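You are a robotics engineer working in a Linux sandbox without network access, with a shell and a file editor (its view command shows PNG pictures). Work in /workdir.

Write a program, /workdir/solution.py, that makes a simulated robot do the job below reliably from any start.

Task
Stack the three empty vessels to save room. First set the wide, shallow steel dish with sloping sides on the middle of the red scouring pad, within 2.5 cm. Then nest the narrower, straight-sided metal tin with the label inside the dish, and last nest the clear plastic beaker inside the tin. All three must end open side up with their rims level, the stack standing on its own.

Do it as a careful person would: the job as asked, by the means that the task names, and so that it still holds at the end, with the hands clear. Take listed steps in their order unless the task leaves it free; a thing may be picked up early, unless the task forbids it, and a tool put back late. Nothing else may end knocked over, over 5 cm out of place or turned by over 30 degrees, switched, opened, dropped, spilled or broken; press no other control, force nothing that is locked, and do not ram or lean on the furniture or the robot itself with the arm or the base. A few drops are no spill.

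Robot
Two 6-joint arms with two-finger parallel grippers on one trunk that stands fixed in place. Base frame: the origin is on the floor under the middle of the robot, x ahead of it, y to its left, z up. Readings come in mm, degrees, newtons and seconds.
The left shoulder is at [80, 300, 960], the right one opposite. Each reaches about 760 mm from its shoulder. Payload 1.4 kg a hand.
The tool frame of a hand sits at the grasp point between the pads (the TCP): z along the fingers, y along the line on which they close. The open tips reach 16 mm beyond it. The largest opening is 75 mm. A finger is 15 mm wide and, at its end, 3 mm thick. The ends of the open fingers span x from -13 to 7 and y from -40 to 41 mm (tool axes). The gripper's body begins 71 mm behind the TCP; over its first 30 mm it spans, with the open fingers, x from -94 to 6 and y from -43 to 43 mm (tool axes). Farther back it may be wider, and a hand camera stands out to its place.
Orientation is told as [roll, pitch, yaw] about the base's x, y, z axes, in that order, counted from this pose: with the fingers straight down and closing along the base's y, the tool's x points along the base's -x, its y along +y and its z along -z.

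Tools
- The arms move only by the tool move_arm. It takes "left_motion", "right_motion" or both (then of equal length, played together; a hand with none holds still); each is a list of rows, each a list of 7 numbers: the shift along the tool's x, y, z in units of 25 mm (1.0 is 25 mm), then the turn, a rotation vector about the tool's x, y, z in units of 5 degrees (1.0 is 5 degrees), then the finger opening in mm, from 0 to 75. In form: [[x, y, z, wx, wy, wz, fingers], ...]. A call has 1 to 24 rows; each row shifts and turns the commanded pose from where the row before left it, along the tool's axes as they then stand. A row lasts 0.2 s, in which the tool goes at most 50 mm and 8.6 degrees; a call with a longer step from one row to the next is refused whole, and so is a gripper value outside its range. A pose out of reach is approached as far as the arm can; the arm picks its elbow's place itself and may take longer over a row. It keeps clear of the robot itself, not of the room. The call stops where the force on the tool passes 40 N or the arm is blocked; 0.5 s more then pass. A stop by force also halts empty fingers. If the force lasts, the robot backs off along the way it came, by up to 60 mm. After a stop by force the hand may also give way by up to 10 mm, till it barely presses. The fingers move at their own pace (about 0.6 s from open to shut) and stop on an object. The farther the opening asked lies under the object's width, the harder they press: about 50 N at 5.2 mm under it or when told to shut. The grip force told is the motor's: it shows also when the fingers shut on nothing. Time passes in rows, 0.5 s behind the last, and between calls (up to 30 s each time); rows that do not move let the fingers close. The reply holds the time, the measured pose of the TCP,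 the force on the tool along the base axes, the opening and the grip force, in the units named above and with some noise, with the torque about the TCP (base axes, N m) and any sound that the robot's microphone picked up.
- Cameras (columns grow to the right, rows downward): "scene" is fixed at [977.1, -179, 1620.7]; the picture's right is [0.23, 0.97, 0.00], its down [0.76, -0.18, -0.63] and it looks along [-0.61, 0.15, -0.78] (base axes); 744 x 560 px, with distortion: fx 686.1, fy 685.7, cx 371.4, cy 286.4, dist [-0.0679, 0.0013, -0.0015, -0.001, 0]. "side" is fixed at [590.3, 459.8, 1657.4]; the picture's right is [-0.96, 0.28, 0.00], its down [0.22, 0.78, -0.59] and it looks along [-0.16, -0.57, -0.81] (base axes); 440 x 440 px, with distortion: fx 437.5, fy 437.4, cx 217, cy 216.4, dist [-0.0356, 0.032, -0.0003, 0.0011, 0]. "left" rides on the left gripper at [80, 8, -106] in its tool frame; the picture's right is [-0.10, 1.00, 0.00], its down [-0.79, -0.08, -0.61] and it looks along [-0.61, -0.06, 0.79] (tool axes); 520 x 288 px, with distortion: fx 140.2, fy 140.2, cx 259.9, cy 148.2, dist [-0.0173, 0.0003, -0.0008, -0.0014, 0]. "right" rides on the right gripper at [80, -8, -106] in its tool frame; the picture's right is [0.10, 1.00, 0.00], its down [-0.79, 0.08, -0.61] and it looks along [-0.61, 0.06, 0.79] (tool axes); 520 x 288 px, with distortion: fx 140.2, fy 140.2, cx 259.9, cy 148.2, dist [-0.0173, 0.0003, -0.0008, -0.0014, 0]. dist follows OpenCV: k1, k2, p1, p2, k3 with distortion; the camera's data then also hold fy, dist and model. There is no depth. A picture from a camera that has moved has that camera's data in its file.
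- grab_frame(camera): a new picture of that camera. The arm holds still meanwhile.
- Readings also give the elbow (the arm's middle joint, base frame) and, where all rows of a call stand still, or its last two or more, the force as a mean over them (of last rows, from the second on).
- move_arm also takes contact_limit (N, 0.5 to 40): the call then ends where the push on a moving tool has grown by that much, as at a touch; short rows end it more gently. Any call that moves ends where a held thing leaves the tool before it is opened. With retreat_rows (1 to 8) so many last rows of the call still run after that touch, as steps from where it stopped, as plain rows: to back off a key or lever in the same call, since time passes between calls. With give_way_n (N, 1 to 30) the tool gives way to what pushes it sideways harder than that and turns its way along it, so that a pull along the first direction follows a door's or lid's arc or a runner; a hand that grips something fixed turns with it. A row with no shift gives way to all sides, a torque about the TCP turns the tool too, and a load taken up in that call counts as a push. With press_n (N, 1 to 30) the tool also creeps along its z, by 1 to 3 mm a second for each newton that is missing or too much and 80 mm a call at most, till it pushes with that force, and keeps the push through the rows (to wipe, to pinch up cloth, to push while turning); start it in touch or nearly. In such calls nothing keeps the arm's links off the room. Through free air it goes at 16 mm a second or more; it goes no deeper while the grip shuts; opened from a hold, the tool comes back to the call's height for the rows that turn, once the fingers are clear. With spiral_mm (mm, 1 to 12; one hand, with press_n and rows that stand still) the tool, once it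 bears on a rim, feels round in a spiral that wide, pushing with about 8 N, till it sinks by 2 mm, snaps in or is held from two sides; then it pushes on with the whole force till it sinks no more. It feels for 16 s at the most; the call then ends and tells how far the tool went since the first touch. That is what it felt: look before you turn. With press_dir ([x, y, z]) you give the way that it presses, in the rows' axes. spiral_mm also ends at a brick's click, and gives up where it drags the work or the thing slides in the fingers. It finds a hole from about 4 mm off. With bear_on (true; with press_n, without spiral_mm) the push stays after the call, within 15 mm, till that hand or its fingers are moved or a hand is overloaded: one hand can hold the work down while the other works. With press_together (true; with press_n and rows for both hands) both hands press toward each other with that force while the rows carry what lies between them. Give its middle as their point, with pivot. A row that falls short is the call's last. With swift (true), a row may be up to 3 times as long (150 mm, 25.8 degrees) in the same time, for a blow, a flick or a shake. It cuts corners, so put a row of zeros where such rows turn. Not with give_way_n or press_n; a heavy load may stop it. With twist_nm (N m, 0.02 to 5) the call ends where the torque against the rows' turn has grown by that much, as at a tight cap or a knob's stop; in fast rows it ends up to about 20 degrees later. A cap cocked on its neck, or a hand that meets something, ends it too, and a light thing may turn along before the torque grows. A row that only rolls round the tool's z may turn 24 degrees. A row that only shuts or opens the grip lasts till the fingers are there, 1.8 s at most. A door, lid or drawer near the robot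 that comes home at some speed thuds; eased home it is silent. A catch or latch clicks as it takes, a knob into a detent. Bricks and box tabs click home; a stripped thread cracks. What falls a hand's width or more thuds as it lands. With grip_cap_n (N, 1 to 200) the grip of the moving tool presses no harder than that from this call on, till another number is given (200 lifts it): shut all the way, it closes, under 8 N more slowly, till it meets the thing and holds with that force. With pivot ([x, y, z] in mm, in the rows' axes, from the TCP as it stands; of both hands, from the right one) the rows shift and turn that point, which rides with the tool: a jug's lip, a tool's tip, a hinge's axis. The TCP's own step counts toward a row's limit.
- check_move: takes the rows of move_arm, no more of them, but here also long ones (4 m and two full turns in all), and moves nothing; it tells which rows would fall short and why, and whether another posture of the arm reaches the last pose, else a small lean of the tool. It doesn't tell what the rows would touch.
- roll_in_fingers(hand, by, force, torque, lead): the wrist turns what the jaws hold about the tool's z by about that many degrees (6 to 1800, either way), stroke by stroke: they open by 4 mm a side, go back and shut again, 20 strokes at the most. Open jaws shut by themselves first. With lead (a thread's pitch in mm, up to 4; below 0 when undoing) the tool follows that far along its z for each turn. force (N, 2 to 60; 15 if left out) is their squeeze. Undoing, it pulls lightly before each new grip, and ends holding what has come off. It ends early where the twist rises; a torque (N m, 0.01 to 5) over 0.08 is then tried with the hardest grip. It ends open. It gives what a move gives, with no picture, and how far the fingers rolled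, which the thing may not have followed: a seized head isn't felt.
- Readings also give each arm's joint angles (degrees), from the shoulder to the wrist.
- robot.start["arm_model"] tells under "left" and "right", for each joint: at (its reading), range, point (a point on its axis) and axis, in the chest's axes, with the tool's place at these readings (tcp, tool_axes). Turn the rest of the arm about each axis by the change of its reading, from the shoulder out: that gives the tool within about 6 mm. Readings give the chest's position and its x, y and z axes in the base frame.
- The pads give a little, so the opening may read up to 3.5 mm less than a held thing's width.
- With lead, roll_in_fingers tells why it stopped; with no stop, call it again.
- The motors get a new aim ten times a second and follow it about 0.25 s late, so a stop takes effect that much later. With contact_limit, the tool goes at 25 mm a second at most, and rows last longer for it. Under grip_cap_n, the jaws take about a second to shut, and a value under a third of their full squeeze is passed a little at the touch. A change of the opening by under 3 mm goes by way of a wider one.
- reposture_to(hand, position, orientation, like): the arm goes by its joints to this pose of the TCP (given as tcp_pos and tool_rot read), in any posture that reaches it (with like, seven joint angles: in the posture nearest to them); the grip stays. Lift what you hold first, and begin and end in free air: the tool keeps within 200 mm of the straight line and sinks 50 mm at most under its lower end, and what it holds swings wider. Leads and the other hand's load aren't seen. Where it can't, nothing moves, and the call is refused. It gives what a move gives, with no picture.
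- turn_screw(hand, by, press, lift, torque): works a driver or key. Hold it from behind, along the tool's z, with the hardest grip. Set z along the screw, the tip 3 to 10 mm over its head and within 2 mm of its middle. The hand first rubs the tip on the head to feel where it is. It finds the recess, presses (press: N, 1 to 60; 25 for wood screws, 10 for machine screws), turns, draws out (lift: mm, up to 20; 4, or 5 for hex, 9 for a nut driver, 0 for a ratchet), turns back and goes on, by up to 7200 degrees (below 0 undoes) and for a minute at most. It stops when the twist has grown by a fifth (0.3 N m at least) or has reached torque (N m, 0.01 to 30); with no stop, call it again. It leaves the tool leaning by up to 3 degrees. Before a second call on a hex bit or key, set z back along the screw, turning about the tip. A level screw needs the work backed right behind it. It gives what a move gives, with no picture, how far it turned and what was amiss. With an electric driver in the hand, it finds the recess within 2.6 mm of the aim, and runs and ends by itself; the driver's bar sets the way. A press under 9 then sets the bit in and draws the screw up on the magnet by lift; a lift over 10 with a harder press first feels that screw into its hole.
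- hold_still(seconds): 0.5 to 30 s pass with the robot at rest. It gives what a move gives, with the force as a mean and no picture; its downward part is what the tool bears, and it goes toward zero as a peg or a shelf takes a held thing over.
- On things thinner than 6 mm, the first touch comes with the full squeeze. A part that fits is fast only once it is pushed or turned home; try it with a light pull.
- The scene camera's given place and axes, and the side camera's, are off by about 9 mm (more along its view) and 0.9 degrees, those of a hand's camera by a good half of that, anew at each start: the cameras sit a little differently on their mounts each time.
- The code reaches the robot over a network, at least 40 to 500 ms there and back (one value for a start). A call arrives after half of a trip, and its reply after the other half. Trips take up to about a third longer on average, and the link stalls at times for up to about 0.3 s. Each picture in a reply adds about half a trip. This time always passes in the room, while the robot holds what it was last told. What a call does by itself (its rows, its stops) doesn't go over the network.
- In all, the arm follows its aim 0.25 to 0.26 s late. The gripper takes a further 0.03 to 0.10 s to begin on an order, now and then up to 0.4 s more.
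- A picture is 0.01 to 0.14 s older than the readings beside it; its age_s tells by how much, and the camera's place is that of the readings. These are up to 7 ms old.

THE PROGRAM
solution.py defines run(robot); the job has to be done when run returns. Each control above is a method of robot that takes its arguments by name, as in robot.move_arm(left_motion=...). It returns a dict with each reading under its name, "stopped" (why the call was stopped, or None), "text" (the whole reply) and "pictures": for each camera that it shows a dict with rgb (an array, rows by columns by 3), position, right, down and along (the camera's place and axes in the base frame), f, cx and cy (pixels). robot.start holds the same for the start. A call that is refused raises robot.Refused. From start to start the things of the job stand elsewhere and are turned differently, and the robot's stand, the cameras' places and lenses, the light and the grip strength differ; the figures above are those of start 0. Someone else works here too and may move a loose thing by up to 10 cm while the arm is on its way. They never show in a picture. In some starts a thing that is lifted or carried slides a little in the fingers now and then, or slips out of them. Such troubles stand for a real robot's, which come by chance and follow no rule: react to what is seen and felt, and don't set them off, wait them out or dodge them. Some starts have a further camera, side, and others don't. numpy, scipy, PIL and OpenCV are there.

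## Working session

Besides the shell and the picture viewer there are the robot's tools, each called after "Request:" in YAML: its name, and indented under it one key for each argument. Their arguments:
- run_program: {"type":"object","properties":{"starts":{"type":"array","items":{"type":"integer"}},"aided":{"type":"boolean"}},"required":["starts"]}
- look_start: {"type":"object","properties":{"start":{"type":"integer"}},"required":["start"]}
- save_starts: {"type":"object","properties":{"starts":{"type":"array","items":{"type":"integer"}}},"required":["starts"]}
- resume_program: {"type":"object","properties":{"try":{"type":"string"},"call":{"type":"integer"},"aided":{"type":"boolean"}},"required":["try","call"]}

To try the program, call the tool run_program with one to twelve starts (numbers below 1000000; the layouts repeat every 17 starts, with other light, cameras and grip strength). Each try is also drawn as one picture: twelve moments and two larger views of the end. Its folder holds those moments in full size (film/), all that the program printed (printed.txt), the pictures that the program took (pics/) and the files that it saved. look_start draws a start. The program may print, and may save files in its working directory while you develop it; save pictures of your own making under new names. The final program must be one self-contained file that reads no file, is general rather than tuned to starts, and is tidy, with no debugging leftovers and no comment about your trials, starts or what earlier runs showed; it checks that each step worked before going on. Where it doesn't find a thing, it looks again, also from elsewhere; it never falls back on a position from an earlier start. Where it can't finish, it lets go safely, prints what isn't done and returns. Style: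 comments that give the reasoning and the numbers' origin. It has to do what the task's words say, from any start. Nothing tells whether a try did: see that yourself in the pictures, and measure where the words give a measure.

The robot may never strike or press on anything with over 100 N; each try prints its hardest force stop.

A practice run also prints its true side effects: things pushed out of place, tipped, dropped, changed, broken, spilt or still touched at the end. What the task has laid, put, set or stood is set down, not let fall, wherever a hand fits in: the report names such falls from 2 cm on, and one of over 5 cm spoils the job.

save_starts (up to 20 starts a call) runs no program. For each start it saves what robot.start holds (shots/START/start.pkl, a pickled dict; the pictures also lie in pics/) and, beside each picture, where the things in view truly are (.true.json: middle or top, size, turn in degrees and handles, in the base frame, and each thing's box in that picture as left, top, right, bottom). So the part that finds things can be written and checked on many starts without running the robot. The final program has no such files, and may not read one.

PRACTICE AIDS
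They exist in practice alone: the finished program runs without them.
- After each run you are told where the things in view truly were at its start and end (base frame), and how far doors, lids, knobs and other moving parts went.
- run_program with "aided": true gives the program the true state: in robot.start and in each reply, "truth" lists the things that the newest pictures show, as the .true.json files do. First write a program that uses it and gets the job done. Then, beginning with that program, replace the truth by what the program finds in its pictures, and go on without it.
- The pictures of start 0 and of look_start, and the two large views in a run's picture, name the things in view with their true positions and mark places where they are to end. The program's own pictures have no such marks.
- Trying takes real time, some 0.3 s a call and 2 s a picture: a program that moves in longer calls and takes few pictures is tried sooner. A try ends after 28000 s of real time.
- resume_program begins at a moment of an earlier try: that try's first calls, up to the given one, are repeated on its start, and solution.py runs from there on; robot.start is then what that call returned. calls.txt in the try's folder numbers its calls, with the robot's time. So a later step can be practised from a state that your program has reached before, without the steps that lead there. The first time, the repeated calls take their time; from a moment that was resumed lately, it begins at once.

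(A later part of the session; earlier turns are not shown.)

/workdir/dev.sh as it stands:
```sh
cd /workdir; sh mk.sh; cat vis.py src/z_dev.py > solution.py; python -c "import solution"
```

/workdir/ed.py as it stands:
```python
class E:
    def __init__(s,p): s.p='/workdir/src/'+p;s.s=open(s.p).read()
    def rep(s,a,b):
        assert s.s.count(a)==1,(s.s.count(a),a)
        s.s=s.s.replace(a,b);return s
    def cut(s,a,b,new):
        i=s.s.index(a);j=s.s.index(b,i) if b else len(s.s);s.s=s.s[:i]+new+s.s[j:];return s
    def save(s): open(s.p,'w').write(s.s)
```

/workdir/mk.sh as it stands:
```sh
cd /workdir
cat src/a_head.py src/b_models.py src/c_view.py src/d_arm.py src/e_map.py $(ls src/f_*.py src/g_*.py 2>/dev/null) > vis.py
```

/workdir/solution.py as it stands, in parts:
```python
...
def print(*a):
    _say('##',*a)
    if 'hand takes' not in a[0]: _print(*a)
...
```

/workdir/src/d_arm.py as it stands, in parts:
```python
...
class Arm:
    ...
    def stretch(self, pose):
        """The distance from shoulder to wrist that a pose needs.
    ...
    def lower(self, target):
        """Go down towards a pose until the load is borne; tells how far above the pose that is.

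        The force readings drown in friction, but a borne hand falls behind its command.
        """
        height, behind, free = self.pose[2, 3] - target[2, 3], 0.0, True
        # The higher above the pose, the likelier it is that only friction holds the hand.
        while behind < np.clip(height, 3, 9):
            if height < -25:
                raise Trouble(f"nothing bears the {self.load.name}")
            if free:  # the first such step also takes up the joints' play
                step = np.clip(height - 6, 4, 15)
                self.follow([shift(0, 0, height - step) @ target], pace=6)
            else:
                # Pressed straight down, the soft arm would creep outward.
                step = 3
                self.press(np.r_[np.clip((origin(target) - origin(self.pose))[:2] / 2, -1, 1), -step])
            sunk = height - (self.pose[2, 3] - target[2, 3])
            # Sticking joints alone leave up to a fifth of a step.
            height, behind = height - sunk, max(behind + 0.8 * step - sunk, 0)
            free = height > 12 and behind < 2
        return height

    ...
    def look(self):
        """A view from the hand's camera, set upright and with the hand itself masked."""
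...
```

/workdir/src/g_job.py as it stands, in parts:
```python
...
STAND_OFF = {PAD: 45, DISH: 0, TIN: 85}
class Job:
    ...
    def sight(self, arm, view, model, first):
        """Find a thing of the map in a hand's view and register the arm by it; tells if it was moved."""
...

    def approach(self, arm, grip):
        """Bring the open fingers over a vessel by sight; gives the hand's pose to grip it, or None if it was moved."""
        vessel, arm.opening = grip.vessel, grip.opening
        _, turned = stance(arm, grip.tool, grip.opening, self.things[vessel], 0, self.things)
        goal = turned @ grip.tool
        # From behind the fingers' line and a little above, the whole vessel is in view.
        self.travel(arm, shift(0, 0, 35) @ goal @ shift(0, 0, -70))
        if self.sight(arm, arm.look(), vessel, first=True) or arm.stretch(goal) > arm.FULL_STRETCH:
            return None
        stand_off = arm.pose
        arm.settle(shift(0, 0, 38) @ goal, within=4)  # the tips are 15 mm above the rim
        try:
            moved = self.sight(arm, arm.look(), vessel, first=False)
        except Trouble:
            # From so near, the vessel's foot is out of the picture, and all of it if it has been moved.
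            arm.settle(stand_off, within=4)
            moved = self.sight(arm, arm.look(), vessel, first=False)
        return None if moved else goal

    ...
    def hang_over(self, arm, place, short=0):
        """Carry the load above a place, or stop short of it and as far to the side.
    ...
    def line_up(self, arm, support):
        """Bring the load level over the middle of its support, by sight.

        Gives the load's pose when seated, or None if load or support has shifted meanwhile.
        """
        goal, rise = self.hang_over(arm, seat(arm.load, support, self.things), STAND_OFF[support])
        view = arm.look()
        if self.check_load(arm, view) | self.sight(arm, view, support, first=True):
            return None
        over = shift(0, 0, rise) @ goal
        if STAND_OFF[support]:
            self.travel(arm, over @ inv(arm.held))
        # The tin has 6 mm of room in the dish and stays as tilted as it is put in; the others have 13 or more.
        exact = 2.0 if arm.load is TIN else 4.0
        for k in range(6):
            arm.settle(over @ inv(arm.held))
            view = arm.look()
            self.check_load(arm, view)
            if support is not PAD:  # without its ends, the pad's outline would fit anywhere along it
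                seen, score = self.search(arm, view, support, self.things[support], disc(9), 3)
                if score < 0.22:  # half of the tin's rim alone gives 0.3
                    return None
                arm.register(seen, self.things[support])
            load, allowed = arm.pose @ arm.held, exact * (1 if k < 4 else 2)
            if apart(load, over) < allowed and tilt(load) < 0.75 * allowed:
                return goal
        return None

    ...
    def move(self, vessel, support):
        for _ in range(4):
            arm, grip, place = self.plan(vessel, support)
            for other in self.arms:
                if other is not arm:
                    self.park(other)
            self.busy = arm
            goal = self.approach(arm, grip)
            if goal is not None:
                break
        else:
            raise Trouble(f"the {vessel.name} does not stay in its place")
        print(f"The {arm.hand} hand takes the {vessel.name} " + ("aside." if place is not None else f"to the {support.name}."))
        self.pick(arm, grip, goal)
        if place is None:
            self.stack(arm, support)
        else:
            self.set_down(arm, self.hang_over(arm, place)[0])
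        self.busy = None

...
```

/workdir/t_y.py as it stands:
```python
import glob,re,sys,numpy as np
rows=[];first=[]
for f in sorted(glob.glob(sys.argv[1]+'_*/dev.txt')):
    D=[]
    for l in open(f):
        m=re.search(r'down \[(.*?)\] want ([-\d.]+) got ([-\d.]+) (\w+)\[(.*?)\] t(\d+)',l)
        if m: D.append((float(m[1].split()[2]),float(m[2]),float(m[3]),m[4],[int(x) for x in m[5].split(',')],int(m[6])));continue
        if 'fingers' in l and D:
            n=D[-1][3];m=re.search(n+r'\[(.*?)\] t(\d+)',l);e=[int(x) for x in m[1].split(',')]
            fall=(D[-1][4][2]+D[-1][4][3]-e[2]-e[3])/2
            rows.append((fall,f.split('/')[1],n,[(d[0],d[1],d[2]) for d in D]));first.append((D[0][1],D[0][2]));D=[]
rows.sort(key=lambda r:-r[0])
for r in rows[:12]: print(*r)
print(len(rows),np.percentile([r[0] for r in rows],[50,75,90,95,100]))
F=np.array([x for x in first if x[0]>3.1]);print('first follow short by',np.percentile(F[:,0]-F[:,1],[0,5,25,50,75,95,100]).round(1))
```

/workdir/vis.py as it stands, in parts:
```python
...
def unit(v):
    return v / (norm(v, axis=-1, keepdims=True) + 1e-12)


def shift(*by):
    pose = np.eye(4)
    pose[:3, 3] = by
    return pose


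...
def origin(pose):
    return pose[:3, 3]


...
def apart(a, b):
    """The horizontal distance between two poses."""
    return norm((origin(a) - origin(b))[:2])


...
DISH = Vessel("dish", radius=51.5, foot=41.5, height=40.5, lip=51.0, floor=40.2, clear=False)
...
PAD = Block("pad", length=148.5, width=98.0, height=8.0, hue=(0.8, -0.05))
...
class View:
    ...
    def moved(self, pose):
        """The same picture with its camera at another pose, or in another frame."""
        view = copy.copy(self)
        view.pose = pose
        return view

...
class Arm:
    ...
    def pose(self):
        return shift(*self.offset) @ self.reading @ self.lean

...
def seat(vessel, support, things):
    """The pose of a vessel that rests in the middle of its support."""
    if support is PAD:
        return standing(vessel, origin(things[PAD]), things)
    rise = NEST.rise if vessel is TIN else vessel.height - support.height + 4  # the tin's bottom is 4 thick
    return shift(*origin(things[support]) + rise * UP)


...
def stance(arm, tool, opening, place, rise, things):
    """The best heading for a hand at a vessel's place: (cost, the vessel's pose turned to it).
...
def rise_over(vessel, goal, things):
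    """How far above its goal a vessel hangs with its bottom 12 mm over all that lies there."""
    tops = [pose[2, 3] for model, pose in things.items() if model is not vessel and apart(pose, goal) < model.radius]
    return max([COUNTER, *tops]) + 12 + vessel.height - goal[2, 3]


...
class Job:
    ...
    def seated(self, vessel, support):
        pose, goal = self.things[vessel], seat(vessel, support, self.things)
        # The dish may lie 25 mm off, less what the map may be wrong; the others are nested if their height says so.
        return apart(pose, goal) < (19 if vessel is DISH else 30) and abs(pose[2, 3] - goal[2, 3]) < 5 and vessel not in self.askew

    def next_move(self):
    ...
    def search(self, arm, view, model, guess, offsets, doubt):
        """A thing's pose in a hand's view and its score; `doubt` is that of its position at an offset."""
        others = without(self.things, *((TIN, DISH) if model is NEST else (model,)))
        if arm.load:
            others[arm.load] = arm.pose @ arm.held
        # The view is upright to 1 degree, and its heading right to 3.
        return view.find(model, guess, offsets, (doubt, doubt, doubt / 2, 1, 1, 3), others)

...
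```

```bash
cd /workdir && cat > e1.py <<'EOF'
from ed import E
E('d_arm.py').rep("np.clip(height, 3, 9)","np.clip(height, 2, 9)").save()
E('g_job.py').rep('''    def approach(self, arm, grip):
        """Bring the open fingers over a vessel by sight; gives the hand's pose to grip it, or None if it was moved."""
''','''    def aim(self, vessel, support):
        """The pose in which a vessel is to be set on its support."""
        goal = seat(vessel, support, self.things)
        if support is not PAD:
            return goal
        # A soft arm that bears down creeps about 5 mm outward, so the dish is aimed that much short.
        # Far out, 9 more of the 25 mm allowed are spent on keeping it within reach for the other vessels.
        way = min(((arm.base - origin(goal) + self.busy.offset) * [1, 1, 0] for arm in self.arms), key=norm)
        return shift(*unit(way) * np.interp(norm(way), (620, 650), (5, 14))) @ goal

    def approach(self, arm, grip, place):
        """Bring the open fingers over a vessel by sight, and give the hand's pose to grip it.

        Gives None if the vessel was moved, or if it or its new place turns out to be out of reach.
        """
''').rep('''        if self.sight(arm, arm.look(), vessel, first=True) or arm.stretch(goal) > arm.FULL_STRETCH:
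            return None
''','''        if self.sight(arm, arm.look(), vessel, first=True) or arm.stretch(goal) > arm.FULL_STRETCH:
            return None
        if stance(arm, grip.tool, grip.opening, place, rise_over(vessel, place, self.things), self.things)[1] is None:
            return None
''').rep("self.hang_over(arm, seat(arm.load, support, self.things), STAND_OFF[support])","self.hang_over(arm, self.aim(arm.load, support), STAND_OFF[support])"
).rep("goal = self.approach(arm, grip)","goal = self.approach(arm, grip, self.aim(vessel, support) if place is None else place)"
).rep("does not stay in its place","does not stay in its place, or is out of reach").save()
EOF
python e1.py && sed -n '/def plan/,/def recover/p' src/g_job.py
```

```text
    def plan(self, vessel, support):
        """Arm and grip for a move, and the free place to go to if it cannot go to the support."""
        things = self.things
        goal = support and seat(vessel, support, things)
        cost, arm, grip = best_grip(self.arms, vessel, goal, things) if support else (np.inf, None, None)
        # Handing a vessel on by way of the counter is worth it only where the direct way is tight.
        best = cost - 45, arm, grip, None
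        if cost > 45:
            for place in free_places(vessel, things, self.footholds):
                if apart(place, things[vessel]) > 40:
                    cost, arm, grip = best_grip(self.arms, vessel, place, things)
                    if support and cost < best[0]:
                        cost += best_grip(self.arms, vessel, goal, {**things, vessel: place})[0]
                    best = min(best, (cost + 0.01 * apart(place, things[vessel]), arm, grip, place), key=lambda x: x[0])
        if best[1] is None:
            raise Trouble(f"no hand can move the {vessel.name} to its place")
        return best[1:]

    def move(self, vessel, support):
        for _ in range(4):
            arm, grip, place = self.plan(vessel, support)
            for other in self.arms:
                if other is not arm:
                    self.park(other)
            self.busy = arm
            goal = self.approach(arm, grip, self.aim(vessel, support) if place is None else place)
            if goal is not None:
                break
        else:
            raise Trouble(f"the {vessel.name} does not stay in its place, or is out of reach")
        print(f"The {arm.hand} hand takes the {vessel.name} " + ("aside." if place is not None else f"to the {support.name}."))
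        self.pick(arm, grip, goal)
        if place is None:
            self.stack(arm, support)
        else:
            self.set_down(arm, self.hang_over(arm, place)[0])
        self.busy = None

    def recover(self):
```

```bash
cd /workdir && cat > e1.py <<'EOF'
from ed import E
E('g_job.py').rep("(arm.base - origin(goal) + self.busy.offset)","(arm.base + arm.offset - origin(goal))").rep("goal = support and seat(vessel, support, things)","goal = support and self.aim(vessel, support)").save()
EOF
python e1.py && sh dev.sh
```

```text
(no output)
```

Request:
run_program:
  starts: [86,103,120,93,94,95,97,98]
  aided: true

```text
start 86: the program ran to its end; ended at 212 s after 108 calls; force stops 0; side effects: none; picture: runs/020_start86/film.png
truly, at the start (base frame, mm): weighing dish middle [543.0, -193.0, 820.0], turned 171.0 degrees; scouring pad middle [682.0, -31.0, 805.0], turned 149.0 degrees; scrap tin middle [655.0, -461.0, 828.0], turned -10.0 degrees; degreaser beaker middle [537.0, 63.0, 843.0], turned 148.0 degrees; nail brush middle [625.0, 228.0, 817.0], turned -90.0 degrees; jaws drawer middle [702.0, 235.0, 687.0], slid to 0.0 (shut 0.0, open 420.0); green start button middle [786.0, -385.0, 850.0], slid to -0.0 (shut 0.0, open 4.0); black stop button middle [786.0, -435.0, 850.0], slid to -0.0 (shut 0.0, open 4.0); blue count clear button middle [786.0, -485.0, 850.0], slid to -0.0 (shut 0.0, open 4.0)
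truly, at the end (base frame, mm): weighing dish middle [679.0, -29.0, 829.0], turned -150.0 degrees; scouring pad middle [682.0, -31.0, 804.0], turned 149.0 degrees; scrap tin middle [680.0, -29.0, 853.0], turned 8.0 degrees; degreaser beaker middle [687.0, -26.0, 872.0], turned 134.0 degrees; nail brush middle [625.0, 228.0, 817.0], turned -90.0 degrees; green start button middle [786.0, -385.0, 850.0], slid to -0.0 (shut 0.0, open 4.0)
truly, parts that move: jaws drawer slides from 0 (shut) to 420 (open) mm: 0 at the start, 0 to 0 on the way, 0 at the end; green start button slides from 0 (shut) to 4 (open) mm: -0 at the start, -0 to -0 on the way, -0 at the end; black stop button slides from 0 (shut) to 4 (open) mm: -0 at the start, -0 to -0 on the way, -0 at the end; blue count clear button slides from 0 (shut) to 4 (open) mm: -0 at the start, -0 to -0 on the way, -0 at the end; narrow cupboard door turns from 0 (shut) to 100 (open) degrees: 0 at the start, 0 to 0 on the way, 0 at the end; collets drawer slides from 0 (shut) to 420 (open) mm: 0 at the start, 0 to 0 on the way, 0 at the end; cell light switch turns from 0 (shut) to 90 (open) degrees: 90 at the start, 90 to 90 on the way, 90 at the end; console emergency stop slides from 0 (shut) to 8 (open) mm: 0 at the start, 0 to 0 on the way, 0 at the end
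The three vessels are stacked on the pad.

start 103: the program ran to its end; ended at 225 s after 102 calls; force stops 0; side effects: none; picture: runs/020_start103/film.png
truly, at the start (base frame, mm): weighing dish middle [543.0, -193.0, 820.0], turned 171.0 degrees; scouring pad middle [682.0, -31.0, 805.0], turned 149.0 degrees; scrap tin middle [655.0, -461.0, 828.0], turned -10.0 degrees; degreaser beaker middle [537.0, 63.0, 843.0], turned 148.0 degrees; nail brush middle [625.0, 228.0, 817.0], turned -90.0 degrees; jaws drawer middle [702.0, 235.0, 687.0], slid to 0.0 (shut 0.0, open 420.0); green start button middle [786.0, -385.0, 850.0], slid to -0.0 (shut 0.0, open 4.0); black stop button middle [786.0, -435.0, 850.0], slid to -0.0 (shut 0.0, open 4.0); blue count clear button middle [786.0, -485.0, 850.0], slid to -0.0 (shut 0.0, open 4.0)
truly, at the end (base frame, mm): weighing dish middle [676.0, -33.0, 829.0], turned 149.0 degrees; scouring pad middle [682.0, -31.0, 804.0], turned 149.0 degrees; scrap tin middle [676.0, -33.0, 853.0], turned 10.0 degrees; degreaser beaker middle [684.0, -33.0, 872.0], turned 134.0 degrees; nail brush middle [625.0, 228.0, 817.0], turned -90.0 degrees
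truly, parts that move: jaws drawer slides from 0 (shut) to 420 (open) mm: 0 at the start, 0 to 0 on the way, 0 at the end; green start button slides from 0 (shut) to 4 (open) mm: -0 at the start, -0 to -0 on the way, -0 at the end; black stop button slides from 0 (shut) to 4 (open) mm: -0 at the start, -0 to -0 on the way, -0 at the end; blue count clear button slides from 0 (shut) to 4 (open) mm: -0 at the start, -0 to -0 on the way, -0 at the end; cell light switch turns from 0 (shut) to 90 (open) degrees: 90 at the start, 90 to 90 on the way, 90 at the end; console emergency stop slides from 0 (shut) to 8 (open) mm: 0 at the start, 0 to 0 on the way, 0 at the end; narrow cupboard door turns from 0 (shut) to 100 (open) degrees: 0 at the start, 0 to 0 on the way, 0 at the end; collets drawer slides from 0 (shut) to 420 (open) mm: 0 at the start, 0 to 0 on the way, 0 at the end
The three vessels are stacked on the pad.

start 120: the program ran to its end; ended at 238 s after 114 calls; force stops 0; side effects: none; picture: runs/020_start120/film.png
truly, at the start (base frame, mm): weighing dish middle [543.0, -193.0, 820.0], turned 171.0 degrees; scouring pad middle [682.0, -31.0, 805.0], turned 149.0 degrees; scrap tin middle [655.0, -461.0, 828.0], turned -10.0 degrees; degreaser beaker middle [537.0, 63.0, 843.0], turned 148.0 degrees; nail brush middle [625.0, 228.0, 817.0], turned -90.0 degrees; jaws drawer middle [702.0, 235.0, 687.0], slid to 0.0 (shut 0.0, open 420.0); green start button middle [786.0, -385.0, 850.0], slid to -0.0 (shut 0.0, open 4.0); black stop button middle [786.0, -435.0, 850.0], slid to -0.0 (shut 0.0, open 4.0); blue count clear button middle [786.0, -485.0, 850.0], slid to -0.0 (shut 0.0, open 4.0)
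truly, at the end (base frame, mm): weighing dish middle [672.0, -33.0, 829.0], turned 146.0 degrees; scouring pad middle [682.0, -31.0, 804.0], turned 149.0 degrees; scrap tin middle [672.0, -33.0, 853.0], turned 9.0 degrees; degreaser beaker middle [678.0, -30.0, 872.0], turned 131.0 degrees; nail brush middle [625.0, 228.0, 817.0], turned -90.0 degrees
truly, parts that move: jaws drawer slides from 0 (shut) to 420 (open) mm: 0 at the start, 0 to 0 on the way, 0 at the end; green start button slides from 0 (shut) to 4 (open) mm: -0 at the start, -0 to -0 on the way, -0 at the end; black stop button slides from 0 (shut) to 4 (open) mm: -0 at the start, -0 to -0 on the way, -0 at the end; blue count clear button slides from 0 (shut) to 4 (open) mm: -0 at the start, -0 to -0 on the way, -0 at the end; cell light switch turns from 0 (shut) to 90 (open) degrees: 90 at the start, 90 to 90 on the way, 90 at the end; console emergency stop slides from 0 (shut) to 8 (open) mm: 0 at the start, 0 to 0 on the way, 0 at the end; narrow cupboard door turns from 0 (shut) to 100 (open) degrees: 0 at the start, 0 to 0 on the way, 0 at the end; collets drawer slides from 0 (shut) to 420 (open) mm: 0 at the start, 0 to 0 on the way, 0 at the end
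The three vessels are stacked on the pad.

start 93: the program ran to its end; ended at 237 s after 107 calls; force stops 0; side effects: none; picture: runs/020_start93/film.png
truly, at the start (base frame, mm): weighing dish middle [550.0, -80.0, 820.0], turned 170.0 degrees; scouring pad middle [571.0, 74.0, 805.0], turned -19.0 degrees; scrap tin middle [440.0, -281.0, 828.0], turned 74.0 degrees; degreaser beaker middle [551.0, 254.0, 843.0], turned 18.0 degrees; nail brush middle [570.0, 370.0, 817.0], turned -90.0 degrees; jaws drawer middle [602.0, 235.0, 687.0], slid to 0.0 (shut 0.0, open 420.0); green start button middle [686.0, -385.0, 850.0], slid to -0.0 (shut 0.0, open 4.0); black stop button middle [686.0, -435.0, 850.0], slid to -0.0 (shut 0.0, open 4.0); blue count clear button middle [686.0, -485.0, 850.0], slid to -0.0 (shut 0.0, open 4.0); cell light switch middle [682.0, -556.0, 852.0], turned to 90.0 degrees (shut 0.0, open 90.0); collets drawer middle [602.0, 235.0, 557.0], slid to 0.0 (shut 0.0, open 420.0); console emergency stop middle [669.0, -600.0, 935.0], slid to 0.0 (shut 0.0, open 8.0); main switch middle [682.0, -631.0, 852.0], turned to 90.0 degrees (shut 0.0, open 90.0)
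truly, at the end (base frame, mm): weighing dish middle [573.0, 78.0, 829.0], turned 176.0 degrees; scouring pad middle [572.0, 75.0, 804.0], turned -19.0 degrees; scrap tin middle [573.0, 77.0, 853.0], turned 74.0 degrees; degreaser beaker middle [573.0, 77.0, 872.0], turned -1.0 degrees; nail brush middle [570.0, 370.0, 817.0], turned -90.0 degrees; black stop button middle [686.0, -435.0, 850.0], slid to -0.0 (shut 0.0, open 4.0); console emergency stop middle [669.0, -600.0, 935.0], slid to 0.0 (shut 0.0, open 8.0); jaws drawer middle [602.0, 235.0, 687.0], slid to 0.0 (shut 0.0, open 420.0); cell light switch middle [682.0, -556.0, 852.0], turned to 90.0 degrees (shut 0.0, open 90.0)
truly, parts that move: jaws drawer slides from 0 (shut) to 420 (open) mm: 0 at the start, 0 to 0 on the way, 0 at the end; green start button slides from 0 (shut) to 4 (open) mm: -0 at the start, -0 to -0 on the way, -0 at the end; black stop button slides from 0 (shut) to 4 (open) mm: -0 at the start, -0 to -0 on the way, -0 at the end; blue count clear button slides from 0 (shut) to 4 (open) mm: -0 at the start, -0 to -0 on the way, -0 at the end; cell light switch turns from 0 (shut) to 90 (open) degrees: 90 at the start, 90 to 90 on the way, 90 at the end; collets drawer slides from 0 (shut) to 420 (open) mm: 0 at the start, 0 to 0 on the way, 0 at the end; console emergency stop slides from 0 (shut) to 8 (open) mm: 0 at the start, 0 to 0 on the way, 0 at the end; main switch turns from 0 (shut) to 90 (open) degrees: 90 at the start, 90 to 90 on the way, 90 at the end
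The three vessels are stacked on the pad.

start 94: the program ran to its end; ended at 237 s after 104 calls; force stops 0; side effects: none; picture: runs/020_start94/film.png
truly, at the start (base frame, mm): weighing dish middle [518.0, -261.0, 820.0], turned -10.0 degrees; scouring pad middle [589.0, -101.0, 805.0], turned 23.0 degrees; scrap tin middle [558.0, -426.0, 828.0], turned 161.0 degrees; degreaser beaker middle [586.0, 29.0, 843.0], turned 97.0 degrees; nail brush middle [575.0, 135.0, 817.0], turned -90.0 degrees; jaws drawer middle [652.0, 185.0, 687.0], slid to 0.0 (shut 0.0, open 420.0); green start button middle [736.0, -435.0, 850.0], slid to -0.0 (shut 0.0, open 4.0); black stop button middle [736.0, -485.0, 850.0], slid to -0.0 (shut 0.0, open 4.0); blue count clear button middle [736.0, -535.0, 850.0], slid to -0.0 (shut 0.0, open 4.0); collets drawer middle [652.0, 185.0, 557.0], slid to 0.0 (shut 0.0, open 420.0)
truly, at the end (base frame, mm): weighing dish middle [590.0, -100.0, 829.0], turned 9.0 degrees; scouring pad middle [590.0, -101.0, 804.0], turned 23.0 degrees; scrap tin middle [590.0, -100.0, 853.0], turned -161.0 degrees; degreaser beaker middle [594.0, -99.0, 872.0], turned 86.0 degrees; nail brush middle [575.0, 135.0, 817.0], turned -90.0 degrees; green start button middle [736.0, -435.0, 850.0], slid to -0.0 (shut 0.0, open 4.0); black stop button middle [736.0, -485.0, 850.0], slid to -0.0 (shut 0.0, open 4.0)
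truly, parts that move: jaws drawer slides from 0 (shut) to 420 (open) mm: 0 at the start, 0 to 0 on the way, 0 at the end; green start button slides from 0 (shut) to 4 (open) mm: -0 at the start, -0 to -0 on the way, -0 at the end; black stop button slides from 0 (shut) to 4 (open) mm: -0 at the start, -0 to -0 on the way, -0 at the end; blue count clear button slides from 0 (shut) to 4 (open) mm: -0 at the start, -0 to -0 on the way, -0 at the end; collets drawer slides from 0 (shut) to 420 (open) mm: 0 at the start, 0 to 0 on the way, 0 at the end; narrow cupboard door turns from 0 (shut) to 100 (open) degrees: 0 at the start, 0 to 0 on the way, 0 at the end; cell light switch turns from 0 (shut) to 90 (open) degrees: 90 at the start, 90 to 90 on the way, 90 at the end; console emergency stop slides from 0 (shut) to 8 (open) mm: 0 at the start, 0 to 0 on the way, 0 at the end
The three vessels are stacked on the pad.

start 95: the program ran to its end; ended at 238 s after 107 calls; force stops 0; side effects: none; picture: runs/020_start95/film.png
truly, at the start (base frame, mm): weighing dish middle [651.0, 79.0, 820.0], turned -117.0 degrees; scouring pad middle [614.0, 237.0, 805.0], turned 179.0 degrees; scrap tin middle [580.0, -67.0, 828.0], turned 104.0 degrees; degreaser beaker middle [636.0, 372.0, 843.0], turned 68.0 degrees; nail brush middle [575.0, 506.0, 817.0], turned -90.0 degrees; jaws drawer middle [652.0, 285.0, 687.0], slid to 0.0 (shut 0.0, open 420.0); green start button middle [736.0, -335.0, 850.0], slid to -0.0 (shut 0.0, open 4.0); black stop button middle [736.0, -385.0, 850.0], slid to -0.0 (shut 0.0, open 4.0); blue count clear button middle [736.0, -435.0, 850.0], slid to -0.0 (shut 0.0, open 4.0); cell light switch middle [732.0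, -506.0, 852.0], turned to 90.0 degrees (shut 0.0, open 90.0); console emergency stop middle [719.0, -550.0, 935.0], slid to 0.0 (shut 0.0, open 8.0); collets drawer middle [652.0, 285.0, 557.0], slid to 0.0 (shut 0.0, open 420.0); main switch middle [732.0, -581.0, 852.0], turned to 90.0 degrees (shut 0.0, open 90.0)
truly, at the end (base frame, mm): weighing dish middle [612.0, 238.0, 829.0], turned -100.0 degrees; scouring pad middle [615.0, 237.0, 804.0], turned 179.0 degrees; scrap tin middle [613.0, 238.0, 852.0], turned 123.0 degrees; degreaser beaker middle [621.0, 234.0, 871.0], turned 56.0 degrees; nail brush middle [575.0, 506.0, 817.0], turned -90.0 degrees; black stop button middle [736.0, -385.0, 850.0], slid to -0.0 (shut 0.0, open 4.0); green start button middle [736.0, -335.0, 850.0], slid to -0.0 (shut 0.0, open 4.0); console emergency stop middle [719.0, -550.0, 935.0], slid to 0.0 (shut 0.0, open 8.0); blue count clear button middle [736.0, -435.0, 850.0], slid to -0.0 (shut 0.0, open 4.0); cell light switch middle [732.0, -506.0, 852.0], turned to 90.0 degrees (shut 0.0, open 90.0); jaws drawer middle [652.0, 285.0, 687.0], slid to 0.0 (shut 0.0, open 420.0)
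truly, parts that move: jaws drawer slides from 0 (shut) to 420 (open) mm: 0 at the start, 0 to 0 on the way, 0 at the end; green start button slides from 0 (shut) to 4 (open) mm: -0 at the start, -0 to -0 on the way, -0 at the end; black stop button slides from 0 (shut) to 4 (open) mm: -0 at the start, -0 to -0 on the way, -0 at the end; blue count clear button slides from 0 (shut) to 4 (open) mm: -0 at the start, -0 to -0 on the way, -0 at the end; cell light switch turns from 0 (shut) to 90 (open) degrees: 90 at the start, 90 to 90 on the way, 90 at the end; console emergency stop slides from 0 (shut) to 8 (open) mm: 0 at the start, 0 to 0 on the way, 0 at the end; collets drawer slides from 0 (shut) to 420 (open) mm: 0 at the start, 0 to 0 on the way, 0 at the end; main switch turns from 0 (shut) to 90 (open) degrees: 90 at the start, 90 to 90 on the way, 90 at the end
The three vessels are stacked on the pad.

start 97: the program ran to its end; ended at 227 s after 100 calls; force stops 0; side effects: none; picture: runs/020_start97/film.png
truly, at the start (base frame, mm): weighing dish middle [615.0, -294.0, 820.0], turned -159.0 degrees; scouring pad middle [603.0, -88.0, 805.0], turned -180.0 degrees; scrap tin middle [705.0, -438.0, 828.0], turned 177.0 degrees; degreaser beaker middle [698.0, 92.0, 843.0], turned -74.0 degrees; nail brush middle [625.0, 215.0, 817.0], turned -90.0 degrees; jaws drawer middle [702.0, 185.0, 687.0], slid to 0.0 (shut 0.0, open 420.0); green start button middle [786.0, -435.0, 850.0], slid to -0.0 (shut 0.0, open 4.0); black stop button middle [786.0, -485.0, 850.0], slid to -0.0 (shut 0.0, open 4.0)
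truly, at the end (base frame, mm): weighing dish middle [607.0, -89.0, 829.0], turned -133.0 degrees; scouring pad middle [603.0, -88.0, 804.0], turned -180.0 degrees; scrap tin middle [607.0, -89.0, 853.0], turned -151.0 degrees; degreaser beaker middle [611.0, -94.0, 872.0], turned -90.0 degrees; nail brush middle [625.0, 215.0, 817.0], turned -90.0 degrees
truly, parts that move: jaws drawer slides from 0 (shut) to 420 (open) mm: 0 at the start, 0 to 0 on the way, 0 at the end; green start button slides from 0 (shut) to 4 (open) mm: -0 at the start, -0 to -0 on the way, -0 at the end; black stop button slides from 0 (shut) to 4 (open) mm: -0 at the start, -0 to -0 on the way, -0 at the end; blue count clear button slides from 0 (shut) to 4 (open) mm: -0 at the start, -0 to -0 on the way, -0 at the end; cell light switch turns from 0 (shut) to 90 (open) degrees: 90 at the start, 90 to 90 on the way, 90 at the end; console emergency stop slides from 0 (shut) to 8 (open) mm: 0 at the start, 0 to 0 on the way, 0 at the end; narrow cupboard door turns from 0 (shut) to 100 (open) degrees: 0 at the start, 0 to 0 on the way, 0 at the end; collets drawer slides from 0 (shut) to 420 (open) mm: 0 at the start, 0 to 0 on the way, 0 at the end
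The three vessels are stacked on the pad.

start 98: the program ran to its end; ended at 233 s after 103 calls; force stops 0; side effects: none; picture: runs/020_start98/film.png
truly, at the start (base frame, mm): weighing dish middle [579.0, -160.0, 820.0], turned 67.0 degrees; scouring pad middle [618.0, 0.0, 805.0], turned 158.0 degrees; scrap tin middle [630.0, -419.0, 828.0], turned 43.0 degrees; degreaser beaker middle [589.0, 131.0, 843.0], turned -13.0 degrees; nail brush middle [575.0, 269.0, 817.0], turned -90.0 degrees; jaws drawer middle [652.0, 185.0, 687.0], slid to 0.0 (shut 0.0, open 420.0); green start button middle [736.0, -435.0, 850.0], slid to -0.0 (shut 0.0, open 4.0); black stop button middle [736.0, -485.0, 850.0], slid to -0.0 (shut 0.0, open 4.0); blue count clear button middle [736.0, -535.0, 850.0], slid to -0.0 (shut 0.0, open 4.0); collets drawer middle [652.0, 185.0, 557.0], slid to 0.0 (shut 0.0, open 420.0)
truly, at the end (base frame, mm): weighing dish middle [615.0, 12.0, 829.0], turned 77.0 degrees; scouring pad middle [618.0, 0.0, 804.0], turned 158.0 degrees; scrap tin middle [615.0, 11.0, 853.0], turned 77.0 degrees; degreaser beaker middle [623.0, 4.0, 871.0], turned -23.0 degrees; nail brush middle [575.0, 269.0, 817.0], turned -90.0 degrees; green start button middle [736.0, -435.0, 850.0], slid to -0.0 (shut 0.0, open 4.0); black stop button middle [736.0, -485.0, 850.0], slid to -0.0 (shut 0.0, open 4.0)
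truly, parts that move: jaws drawer slides from 0 (shut) to 420 (open) mm: 0 at the start, 0 to 0 on the way, 0 at the end; green start button slides from 0 (shut) to 4 (open) mm: -0 at the start, -0 to -0 on the way, -0 at the end; black stop button slides from 0 (shut) to 4 (open) mm: -0 at the start, -0 to -0 on the way, -0 at the end; blue count clear button slides from 0 (shut) to 4 (open) mm: -0 at the start, -0 to -0 on the way, -0 at the end; collets drawer slides from 0 (shut) to 420 (open) mm: 0 at the start, 0 to 0 on the way, 0 at the end; cell light switch turns from 0 (shut) to 90 (open) degrees: 90 at the start, 90 to 90 on the way, 90 at the end; narrow cupboard door turns from 0 (shut) to 100 (open) degrees: 0 at the start, 0 to 0 on the way, 0 at the end; console emergency stop slides from 0 (shut) to 8 (open) mm: 0 at the start, 0 to 0 on the way, 0 at the end
The three vessels are stacked on the pad.
```

```bash
cd /workdir && python t_y.py 'runs/020' | tail -2; grep -h " level " runs/020_*/dev.txt | sed -E 's/.*tin\[[^]]*\] (t[0-9]+) beaker\[[^]]*\] (t[0-9]+).*/\1/' | tr '\n' ' '; echo; sh mk.sh; cp vis.py solution.py; python - <<'EOF'
import ast,re
s=open('solution.py').read();t=ast.parse(s)
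defs=[n.name for n in ast.walk(t) if isinstance(n,(ast.FunctionDef,ast.ClassDef))]+[x.id for n in t.body if isinstance(n,ast.Assign) for x in n.targets if isinstance(x,ast.Name)]+[a.name for n in t.body if isinstance(n,(ast.Import,ast.ImportFrom)) for a in n.names]+re.findall(r'self\.(\w+)',s)
print('used once:',sorted({d for d in defs if len(re.findall(r'\b'+d+r'\b',s))<2}))
print('lines',s.count('\n'),'longest',max(map(len,s.split('\n'))),'over 130:',[i+1 for i,l in enumerate(s.split('\n')) if len(l)>130])
for i,l in enumerate(s.split('\n')):
    if re.search(r'truth|open\(|pickle|trial|\bstarts?\b.*#|#.*\b(run|runs|starts|try|tries)\b|TODO|debug|print\(',l): print(i+1,l.strip()[:150])
print([ (i+1) for i,(a,b,c) in enumerate(zip(s.split('\n'),s.split('\n')[1:],s.split('\n')[2:])) if a==b==c==''])
EOF
```

```text
24 [0.25 1.   1.5  2.35 2.5 ]
first follow short by [-5.  -4.5 -1.9 -0.4  0.8  3.3  4.1]
t2 t1 t2 t2 t2 t2 t2 t2 t1 t1 t3 t3 t2 t1 t3 t3 
used once: []
lines 1386 longest 131 over 130: [1048]
396 across = slope[..., 1] * (x * x - y * y) + slope[..., 2] * 2 * x * y  # less what runs along it
1145 print(f"The tin lies {tilt(seen):.0f} degrees askew.")
1146 self.askew, self.tilt_limit = {TIN}, self.tilt_limit + 1  # the next try makes do with a little more
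1314 print(f"The {arm.hand} hand takes the {vessel.name} " + ("aside." if place is not None else f"to the {support.name}."))
1358 print(f"Trouble: {trouble}.")
1371 print(f"Trouble: {trouble}.")
1386 print(f"Not done: {'; '.join(job.undone())}." if job.undone() else "The three vessels are stacked on the pad.")
[952]
```

```bash
cd /workdir && cat > e1.py <<'EOF'
from ed import E
E('g_job.py').rep('''        return apart(pose, goal) < (19 if vessel is DISH else 30) and abs(pose[2, 3] - goal[2, 3]) < 5 and vessel not in self.askew
''','''        near = apart(pose, goal) < (19 if vessel is DISH else 30)
        return near and abs(pose[2, 3] - goal[2, 3]) < 5 and vessel not in self.askew
''').rep("# the next try makes do with a little more","# once seated anew, a little more will do").save()
s=open('src/f_plan.py').read().rstrip('\n')+'\n\n\n';open('src/f_plan.py','w').write(s)
EOF
python e1.py; sh mk.sh; cp vis.py solution.py; python -c "
import solution
s=open('solution.py').read();print('\n\n\n\n' in s, max(map(len,s.split('\n'))))"; sed -n '948,958p' solution.py; md5sum solution.py
```

```text
False 127
        # An empty hand may not have been registered yet, and then reads up to 25 mm too high.
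        lifts.append(max(HEADROOM + (0 if arm.load else 20) - lowest, 0))
    ramps = [max(lift - apart(pose, other) for lift, other in zip(lifts, poses)) for pose in poses]
    return [shift(0, 0, ramp) @ pose for ramp, pose in zip(ramps, poses)]


# -------------------------------------------------------------------- the job

STEPS = ((DISH, PAD), (TIN, DISH), (BEAKER, TIN))
# With the load right above them, the ends of the pad and half of the tin are hidden or
# out of the picture; so a support is first looked at from this far back and aside.
1e06bfd513112fb268b2e2c8beefa02f  solution.py
```

Request:
run_program:
  starts: [2001,2002,2003,2004,2005,2006]

```text
start 2001: the program ran to its end; ended at 236 s after 105 calls; force stops 0; side effects: none; picture: runs/021_start2001/film.png
truly, at the start (base frame, mm): weighing dish middle [615.0, -294.0, 820.0], turned -159.0 degrees; scouring pad middle [603.0, -88.0, 805.0], turned -180.0 degrees; scrap tin middle [705.0, -438.0, 828.0], turned 177.0 degrees; degreaser beaker middle [698.0, 92.0, 843.0], turned -74.0 degrees; nail brush middle [625.0, 215.0, 817.0], turned -90.0 degrees; jaws drawer middle [702.0, 185.0, 687.0], slid to 0.0 (shut 0.0, open 420.0); green start button middle [786.0, -435.0, 850.0], slid to -0.0 (shut 0.0, open 4.0); black stop button middle [786.0, -485.0, 850.0], slid to -0.0 (shut 0.0, open 4.0)
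truly, at the end (base frame, mm): weighing dish middle [600.0, -92.0, 829.0], turned -135.0 degrees; scouring pad middle [603.0, -88.0, 804.0], turned -179.0 degrees; scrap tin middle [601.0, -92.0, 853.0], turned -151.0 degrees; degreaser beaker middle [606.0, -96.0, 872.0], turned -88.0 degrees; nail brush middle [625.0, 215.0, 817.0], turned -90.0 degrees
truly, parts that move: jaws drawer slides from 0 (shut) to 420 (open) mm: 0 at the start, 0 to 0 on the way, 0 at the end; green start button slides from 0 (shut) to 4 (open) mm: -0 at the start, -0 to -0 on the way, -0 at the end; black stop button slides from 0 (shut) to 4 (open) mm: -0 at the start, -0 to -0 on the way, -0 at the end; blue count clear button slides from 0 (shut) to 4 (open) mm: -0 at the start, -0 to -0 on the way, -0 at the end; cell light switch turns from 0 (shut) to 90 (open) degrees: 90 at the start, 90 to 90 on the way, 90 at the end; console emergency stop slides from 0 (shut) to 8 (open) mm: 0 at the start, 0 to 0 on the way, 0 at the end; main switch turns from 0 (shut) to 90 (open) degrees: 90 at the start, 90 to 90 on the way, 90 at the end; collets drawer slides from 0 (shut) to 420 (open) mm: 0 at the start, 0 to 0 on the way, 0 at the end
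The right hand takes the dish to the pad.
The right hand takes the tin to the dish.
The left hand takes the beaker to the tin.
The three vessels are stacked on the pad.

start 2002: the program ran to its end; ended at 240 s after 103 calls; force stops 0; side effects: none; picture: runs/021_start2002/film.png
truly, at the start (base frame, mm): weighing dish middle [579.0, -160.0, 820.0], turned 67.0 degrees; scouring pad middle [618.0, 0.0, 805.0], turned 158.0 degrees; scrap tin middle [630.0, -419.0, 828.0], turned 43.0 degrees; degreaser beaker middle [589.0, 131.0, 843.0], turned -13.0 degrees; nail brush middle [575.0, 269.0, 817.0], turned -90.0 degrees; jaws drawer middle [652.0, 185.0, 687.0], slid to 0.0 (shut 0.0, open 420.0); green start button middle [736.0, -435.0, 850.0], slid to -0.0 (shut 0.0, open 4.0); black stop button middle [736.0, -485.0, 850.0], slid to -0.0 (shut 0.0, open 4.0); blue count clear button middle [736.0, -535.0, 850.0], slid to -0.0 (shut 0.0, open 4.0); collets drawer middle [652.0, 185.0, 557.0], slid to 0.0 (shut 0.0, open 420.0)
truly, at the end (base frame, mm): weighing dish middle [614.0, 16.0, 829.0], turned 76.0 degrees; scouring pad middle [618.0, 0.0, 804.0], turned 158.0 degrees; scrap tin middle [615.0, 16.0, 853.0], turned 73.0 degrees; degreaser beaker middle [624.0, 9.0, 871.0], turned -20.0 degrees; nail brush middle [575.0, 269.0, 817.0], turned -90.0 degrees; green start button middle [736.0, -435.0, 850.0], slid to -0.0 (shut 0.0, open 4.0)
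truly, parts that move: jaws drawer slides from 0 (shut) to 420 (open) mm: 0 at the start, 0 to 0 on the way, 0 at the end; green start button slides from 0 (shut) to 4 (open) mm: -0 at the start, -0 to -0 on the way, -0 at the end; black stop button slides from 0 (shut) to 4 (open) mm: -0 at the start, -0 to -0 on the way, -0 at the end; blue count clear button slides from 0 (shut) to 4 (open) mm: -0 at the start, -0 to -0 on the way, -0 at the end; collets drawer slides from 0 (shut) to 420 (open) mm: 0 at the start, 0 to 0 on the way, 0 at the end; cell light switch turns from 0 (shut) to 90 (open) degrees: 90 at the start, 90 to 90 on the way, 90 at the end; narrow cupboard door turns from 0 (shut) to 100 (open) degrees: 0 at the start, 0 to 0 on the way, 0 at the end; console emergency stop slides from 0 (shut) to 8 (open) mm: 0 at the start, 0 to 0 on the way, 0 at the end
The right hand takes the dish to the pad.
The right hand takes the tin to the dish.
The left hand takes the beaker to the tin.
The three vessels are stacked on the pad.

start 2003: the program ran to its end; ended at 252 s after 109 calls; force stops 0; side effects: none; picture: runs/021_start2003/film.png
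truly, at the start (base frame, mm): weighing dish middle [632.0, -162.0, 820.0], turned -43.0 degrees; scouring pad middle [568.0, 64.0, 805.0], turned 114.0 degrees; scrap tin middle [633.0, -332.0, 828.0], turned 40.0 degrees; degreaser beaker middle [479.0, 238.0, 843.0], turned -59.0 degrees; nail brush middle [575.0, 285.0, 817.0], turned -90.0 degrees; jaws drawer middle [652.0, 235.0, 687.0], slid to 0.0 (shut 0.0, open 420.0); green start button middle [736.0, -385.0, 850.0], slid to -0.0 (shut 0.0, open 4.0); black stop button middle [736.0, -435.0, 850.0], slid to -0.0 (shut 0.0, open 4.0); blue count clear button middle [736.0, -485.0, 850.0], slid to -0.0 (shut 0.0, open 4.0); collets drawer middle [652.0, 235.0, 557.0], slid to 0.0 (shut 0.0, open 420.0); cell light switch middle [732.0, -556.0, 852.0], turned to 90.0 degrees (shut 0.0, open 90.0); console emergency stop middle [719.0, -600.0, 935.0], slid to 0.0 (shut 0.0, open 8.0)
truly, at the end (base frame, mm): weighing dish middle [567.0, 68.0, 829.0], turned -15.0 degrees; scouring pad middle [569.0, 64.0, 804.0], turned 114.0 degrees; scrap tin middle [568.0, 68.0, 853.0], turned 62.0 degrees; degreaser beaker middle [572.0, 66.0, 871.0], turned -76.0 degrees; nail brush middle [575.0, 285.0, 817.0], turned -90.0 degrees; green start button middle [736.0, -385.0, 850.0], slid to -0.0 (shut 0.0, open 4.0); blue count clear button middle [736.0, -485.0, 850.0], slid to -0.0 (shut 0.0, open 4.0)
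truly, parts that move: jaws drawer slides from 0 (shut) to 420 (open) mm: 0 at the start, 0 to 0 on the way, 0 at the end; green start button slides from 0 (shut) to 4 (open) mm: -0 at the start, -0 to -0 on the way, -0 at the end; black stop button slides from 0 (shut) to 4 (open) mm: -0 at the start, -0 to -0 on the way, -0 at the end; blue count clear button slides from 0 (shut) to 4 (open) mm: -0 at the start, -0 to -0 on the way, -0 at the end; collets drawer slides from 0 (shut) to 420 (open) mm: 0 at the start, 0 to 0 on the way, 0 at the end; cell light switch turns from 0 (shut) to 90 (open) degrees: 90 at the start, 90 to 90 on the way, 90 at the end; console emergency stop slides from 0 (shut) to 8 (open) mm: 0 at the start, 0 to 0 on the way, 0 at the end; narrow cupboard door turns from 0 (shut) to 100 (open) degrees: 0 at the start, 0 to 0 on the way, 0 at the end
The right hand takes the dish to the pad.
The right hand takes the tin to the dish.
The left hand takes the beaker to the tin.
The three vessels are stacked on the pad.

start 2004: the program ran to its end; ended at 303 s after 131 calls; force stops 0; side effects: none; picture: runs/021_start2004/film.png
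truly, at the start (base frame, mm): weighing dish middle [648.0, -130.0, 820.0], turned -84.0 degrees; scouring pad middle [527.0, 88.0, 805.0], turned -162.0 degrees; scrap tin middle [503.0, -195.0, 828.0], turned 47.0 degrees; degreaser beaker middle [485.0, 239.0, 843.0], turned 6.0 degrees; nail brush middle [575.0, 387.0, 817.0], turned -90.0 degrees; jaws drawer middle [652.0, 185.0, 687.0], slid to 0.0 (shut 0.0, open 420.0); green start button middle [736.0, -435.0, 850.0], slid to -0.0 (shut 0.0, open 4.0); black stop button middle [736.0, -485.0, 850.0], slid to -0.0 (shut 0.0, open 4.0); blue count clear button middle [736.0, -535.0, 850.0], slid to -0.0 (shut 0.0, open 4.0); collets drawer middle [652.0, 185.0, 557.0], slid to 0.0 (shut 0.0, open 420.0)
truly, at the end (base frame, mm): weighing dish middle [523.0, 98.0, 829.0], turned -41.0 degrees; scouring pad middle [528.0, 88.0, 804.0], turned -162.0 degrees; scrap tin middle [523.0, 98.0, 853.0], turned 88.0 degrees; degreaser beaker middle [527.0, 98.0, 872.0], turned -9.0 degrees; nail brush middle [575.0, 387.0, 817.0], turned -90.0 degrees; green start button middle [736.0, -435.0, 850.0], slid to -0.0 (shut 0.0, open 4.0)
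truly, parts that move: jaws drawer slides from 0 (shut) to 420 (open) mm: 0 at the start, 0 to 0 on the way, 0 at the end; green start button slides from 0 (shut) to 4 (open) mm: -0 at the start, -0 to -0 on the way, -0 at the end; black stop button slides from 0 (shut) to 4 (open) mm: -0 at the start, -0 to -0 on the way, -0 at the end; blue count clear button slides from 0 (shut) to 4 (open) mm: -0 at the start, -0 to -0 on the way, -0 at the end; collets drawer slides from 0 (shut) to 420 (open) mm: 0 at the start, 0 to 0 on the way, 0 at the end; narrow cupboard door turns from 0 (shut) to 100 (open) degrees: 0 at the start, 0 to 0 on the way, 0 at the end; cell light switch turns from 0 (shut) to 90 (open) degrees: 90 at the start, 90 to 90 on the way, 90 at the end
The right hand takes the dish to the pad.
The right hand takes the tin to the dish.
Trouble: the tin is not in the fingers.
Trouble: the right arm was stopped in row 1 (right hand): the held thing left the tool; the commanded pose is now the measured one.
The right hand takes the tin to the dish.
The left hand takes the beaker to the tin.
The three vessels are stacked on the pad.

start 2005: the program ran to its end; ended at 311 s after 125 calls; force stops 0; side effects: none; picture: runs/021_start2005/film.png
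truly, at the start (base frame, mm): weighing dish middle [564.0, 63.0, 820.0], turned 52.0 degrees; scouring pad middle [563.0, 248.0, 805.0], turned 177.0 degrees; scrap tin middle [672.0, -100.0, 828.0], turned 55.0 degrees; degreaser beaker middle [568.0, 386.0, 843.0], turned -31.0 degrees; nail brush middle [625.0, 494.0, 817.0], turned -90.0 degrees; jaws drawer middle [702.0, 235.0, 687.0], slid to 0.0 (shut 0.0, open 420.0); green start button middle [786.0, -385.0, 850.0], slid to -0.0 (shut 0.0, open 4.0); black stop button middle [786.0, -435.0, 850.0], slid to -0.0 (shut 0.0, open 4.0); blue count clear button middle [786.0, -485.0, 850.0], slid to -0.0 (shut 0.0, open 4.0)
truly, at the end (base frame, mm): weighing dish middle [564.0, 254.0, 829.0], turned 65.0 degrees; scouring pad middle [565.0, 248.0, 804.0], turned 177.0 degrees; scrap tin middle [564.0, 254.0, 853.0], turned 94.0 degrees; degreaser beaker middle [564.0, 251.0, 872.0], turned -46.0 degrees; nail brush middle [625.0, 494.0, 817.0], turned -90.0 degrees
truly, parts that move: jaws drawer slides from 0 (shut) to 420 (open) mm: 0 at the start, 0 to 0 on the way, 0 at the end; green start button slides from 0 (shut) to 4 (open) mm: -0 at the start, -0 to -0 on the way, -0 at the end; black stop button slides from 0 (shut) to 4 (open) mm: -0 at the start, -0 to -0 on the way, -0 at the end; blue count clear button slides from 0 (shut) to 4 (open) mm: -0 at the start, -0 to -0 on the way, -0 at the end; collets drawer slides from 0 (shut) to 420 (open) mm: 0 at the start, 0 to 0 on the way, 0 at the end
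The left hand takes the dish to the pad.
The right hand takes the tin aside.
The left hand takes the tin to the dish.
The left hand takes the beaker to the tin.
The three vessels are stacked on the pad.

start 2006: the program ran to its end; ended at 213 s after 99 calls; force stops 0; side effects: none; picture: runs/021_start2006/film.png
truly, at the start (base frame, mm): weighing dish middle [501.0, -82.0, 820.0], turned 2.0 degrees; scouring pad middle [564.0, 78.0, 805.0], turned -170.0 degrees; scrap tin middle [558.0, -290.0, 828.0], turned -41.0 degrees; degreaser beaker middle [570.0, 225.0, 843.0], turned -91.0 degrees; nail brush middle [639.0, 370.0, 817.0], turned -90.0 degrees; jaws drawer middle [652.0, 235.0, 687.0], slid to 0.0 (shut 0.0, open 420.0); green start button middle [736.0, -385.0, 850.0], slid to -0.0 (shut 0.0, open 4.0); black stop button middle [736.0, -435.0, 850.0], slid to -0.0 (shut 0.0, open 4.0); blue count clear button middle [736.0, -485.0, 850.0], slid to -0.0 (shut 0.0, open 4.0); cell light switch middle [732.0, -556.0, 852.0], turned to 90.0 degrees (shut 0.0, open 90.0); collets drawer middle [652.0, 235.0, 557.0], slid to 0.0 (shut 0.0, open 420.0); console emergency stop middle [719.0, -600.0, 935.0], slid to 0.0 (shut 0.0, open 8.0)
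truly, at the end (base frame, mm): weighing dish middle [566.0, 81.0, 829.0], turned 18.0 degrees; scouring pad middle [564.0, 78.0, 804.0], turned -170.0 degrees; scrap tin middle [566.0, 81.0, 853.0], turned 14.0 degrees; degreaser beaker middle [570.0, 79.0, 872.0], turned -106.0 degrees; nail brush middle [639.0, 370.0, 817.0], turned -90.0 degrees; green start button middle [736.0, -385.0, 850.0], slid to -0.0 (shut 0.0, open 4.0); black stop button middle [736.0, -435.0, 850.0], slid to -0.0 (shut 0.0, open 4.0); blue count clear button middle [736.0, -485.0, 850.0], slid to -0.0 (shut 0.0, open 4.0)
truly, parts that move: jaws drawer slides from 0 (shut) to 420 (open) mm: 0 at the start, 0 to 0 on the way, 0 at the end; green start button slides from 0 (shut) to 4 (open) mm: -0 at the start, -0 to -0 on the way, -0 at the end; black stop button slides from 0 (shut) to 4 (open) mm: -0 at the start, -0 to -0 on the way, -0 at the end; blue count clear button slides from 0 (shut) to 4 (open) mm: -0 at the start, -0 to -0 on the way, -0 at the end; cell light switch turns from 0 (shut) to 90 (open) degrees: 90 at the start, 90 to 90 on the way, 90 at the end; collets drawer slides from 0 (shut) to 420 (open) mm: 0 at the start, 0 to 0 on the way, 0 at the end; console emergency stop slides from 0 (shut) to 8 (open) mm: 0 at the start, 0 to 0 on the way, 0 at the end; narrow cupboard door turns from 0 (shut) to 100 (open) degrees: 0 at the start, 0 to 0 on the way, 0 at the end
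The left hand takes the dish to the pad.
The right hand takes the tin to the dish.
The left hand takes the beaker to the tin.
The three vessels are stacked on the pad.
```

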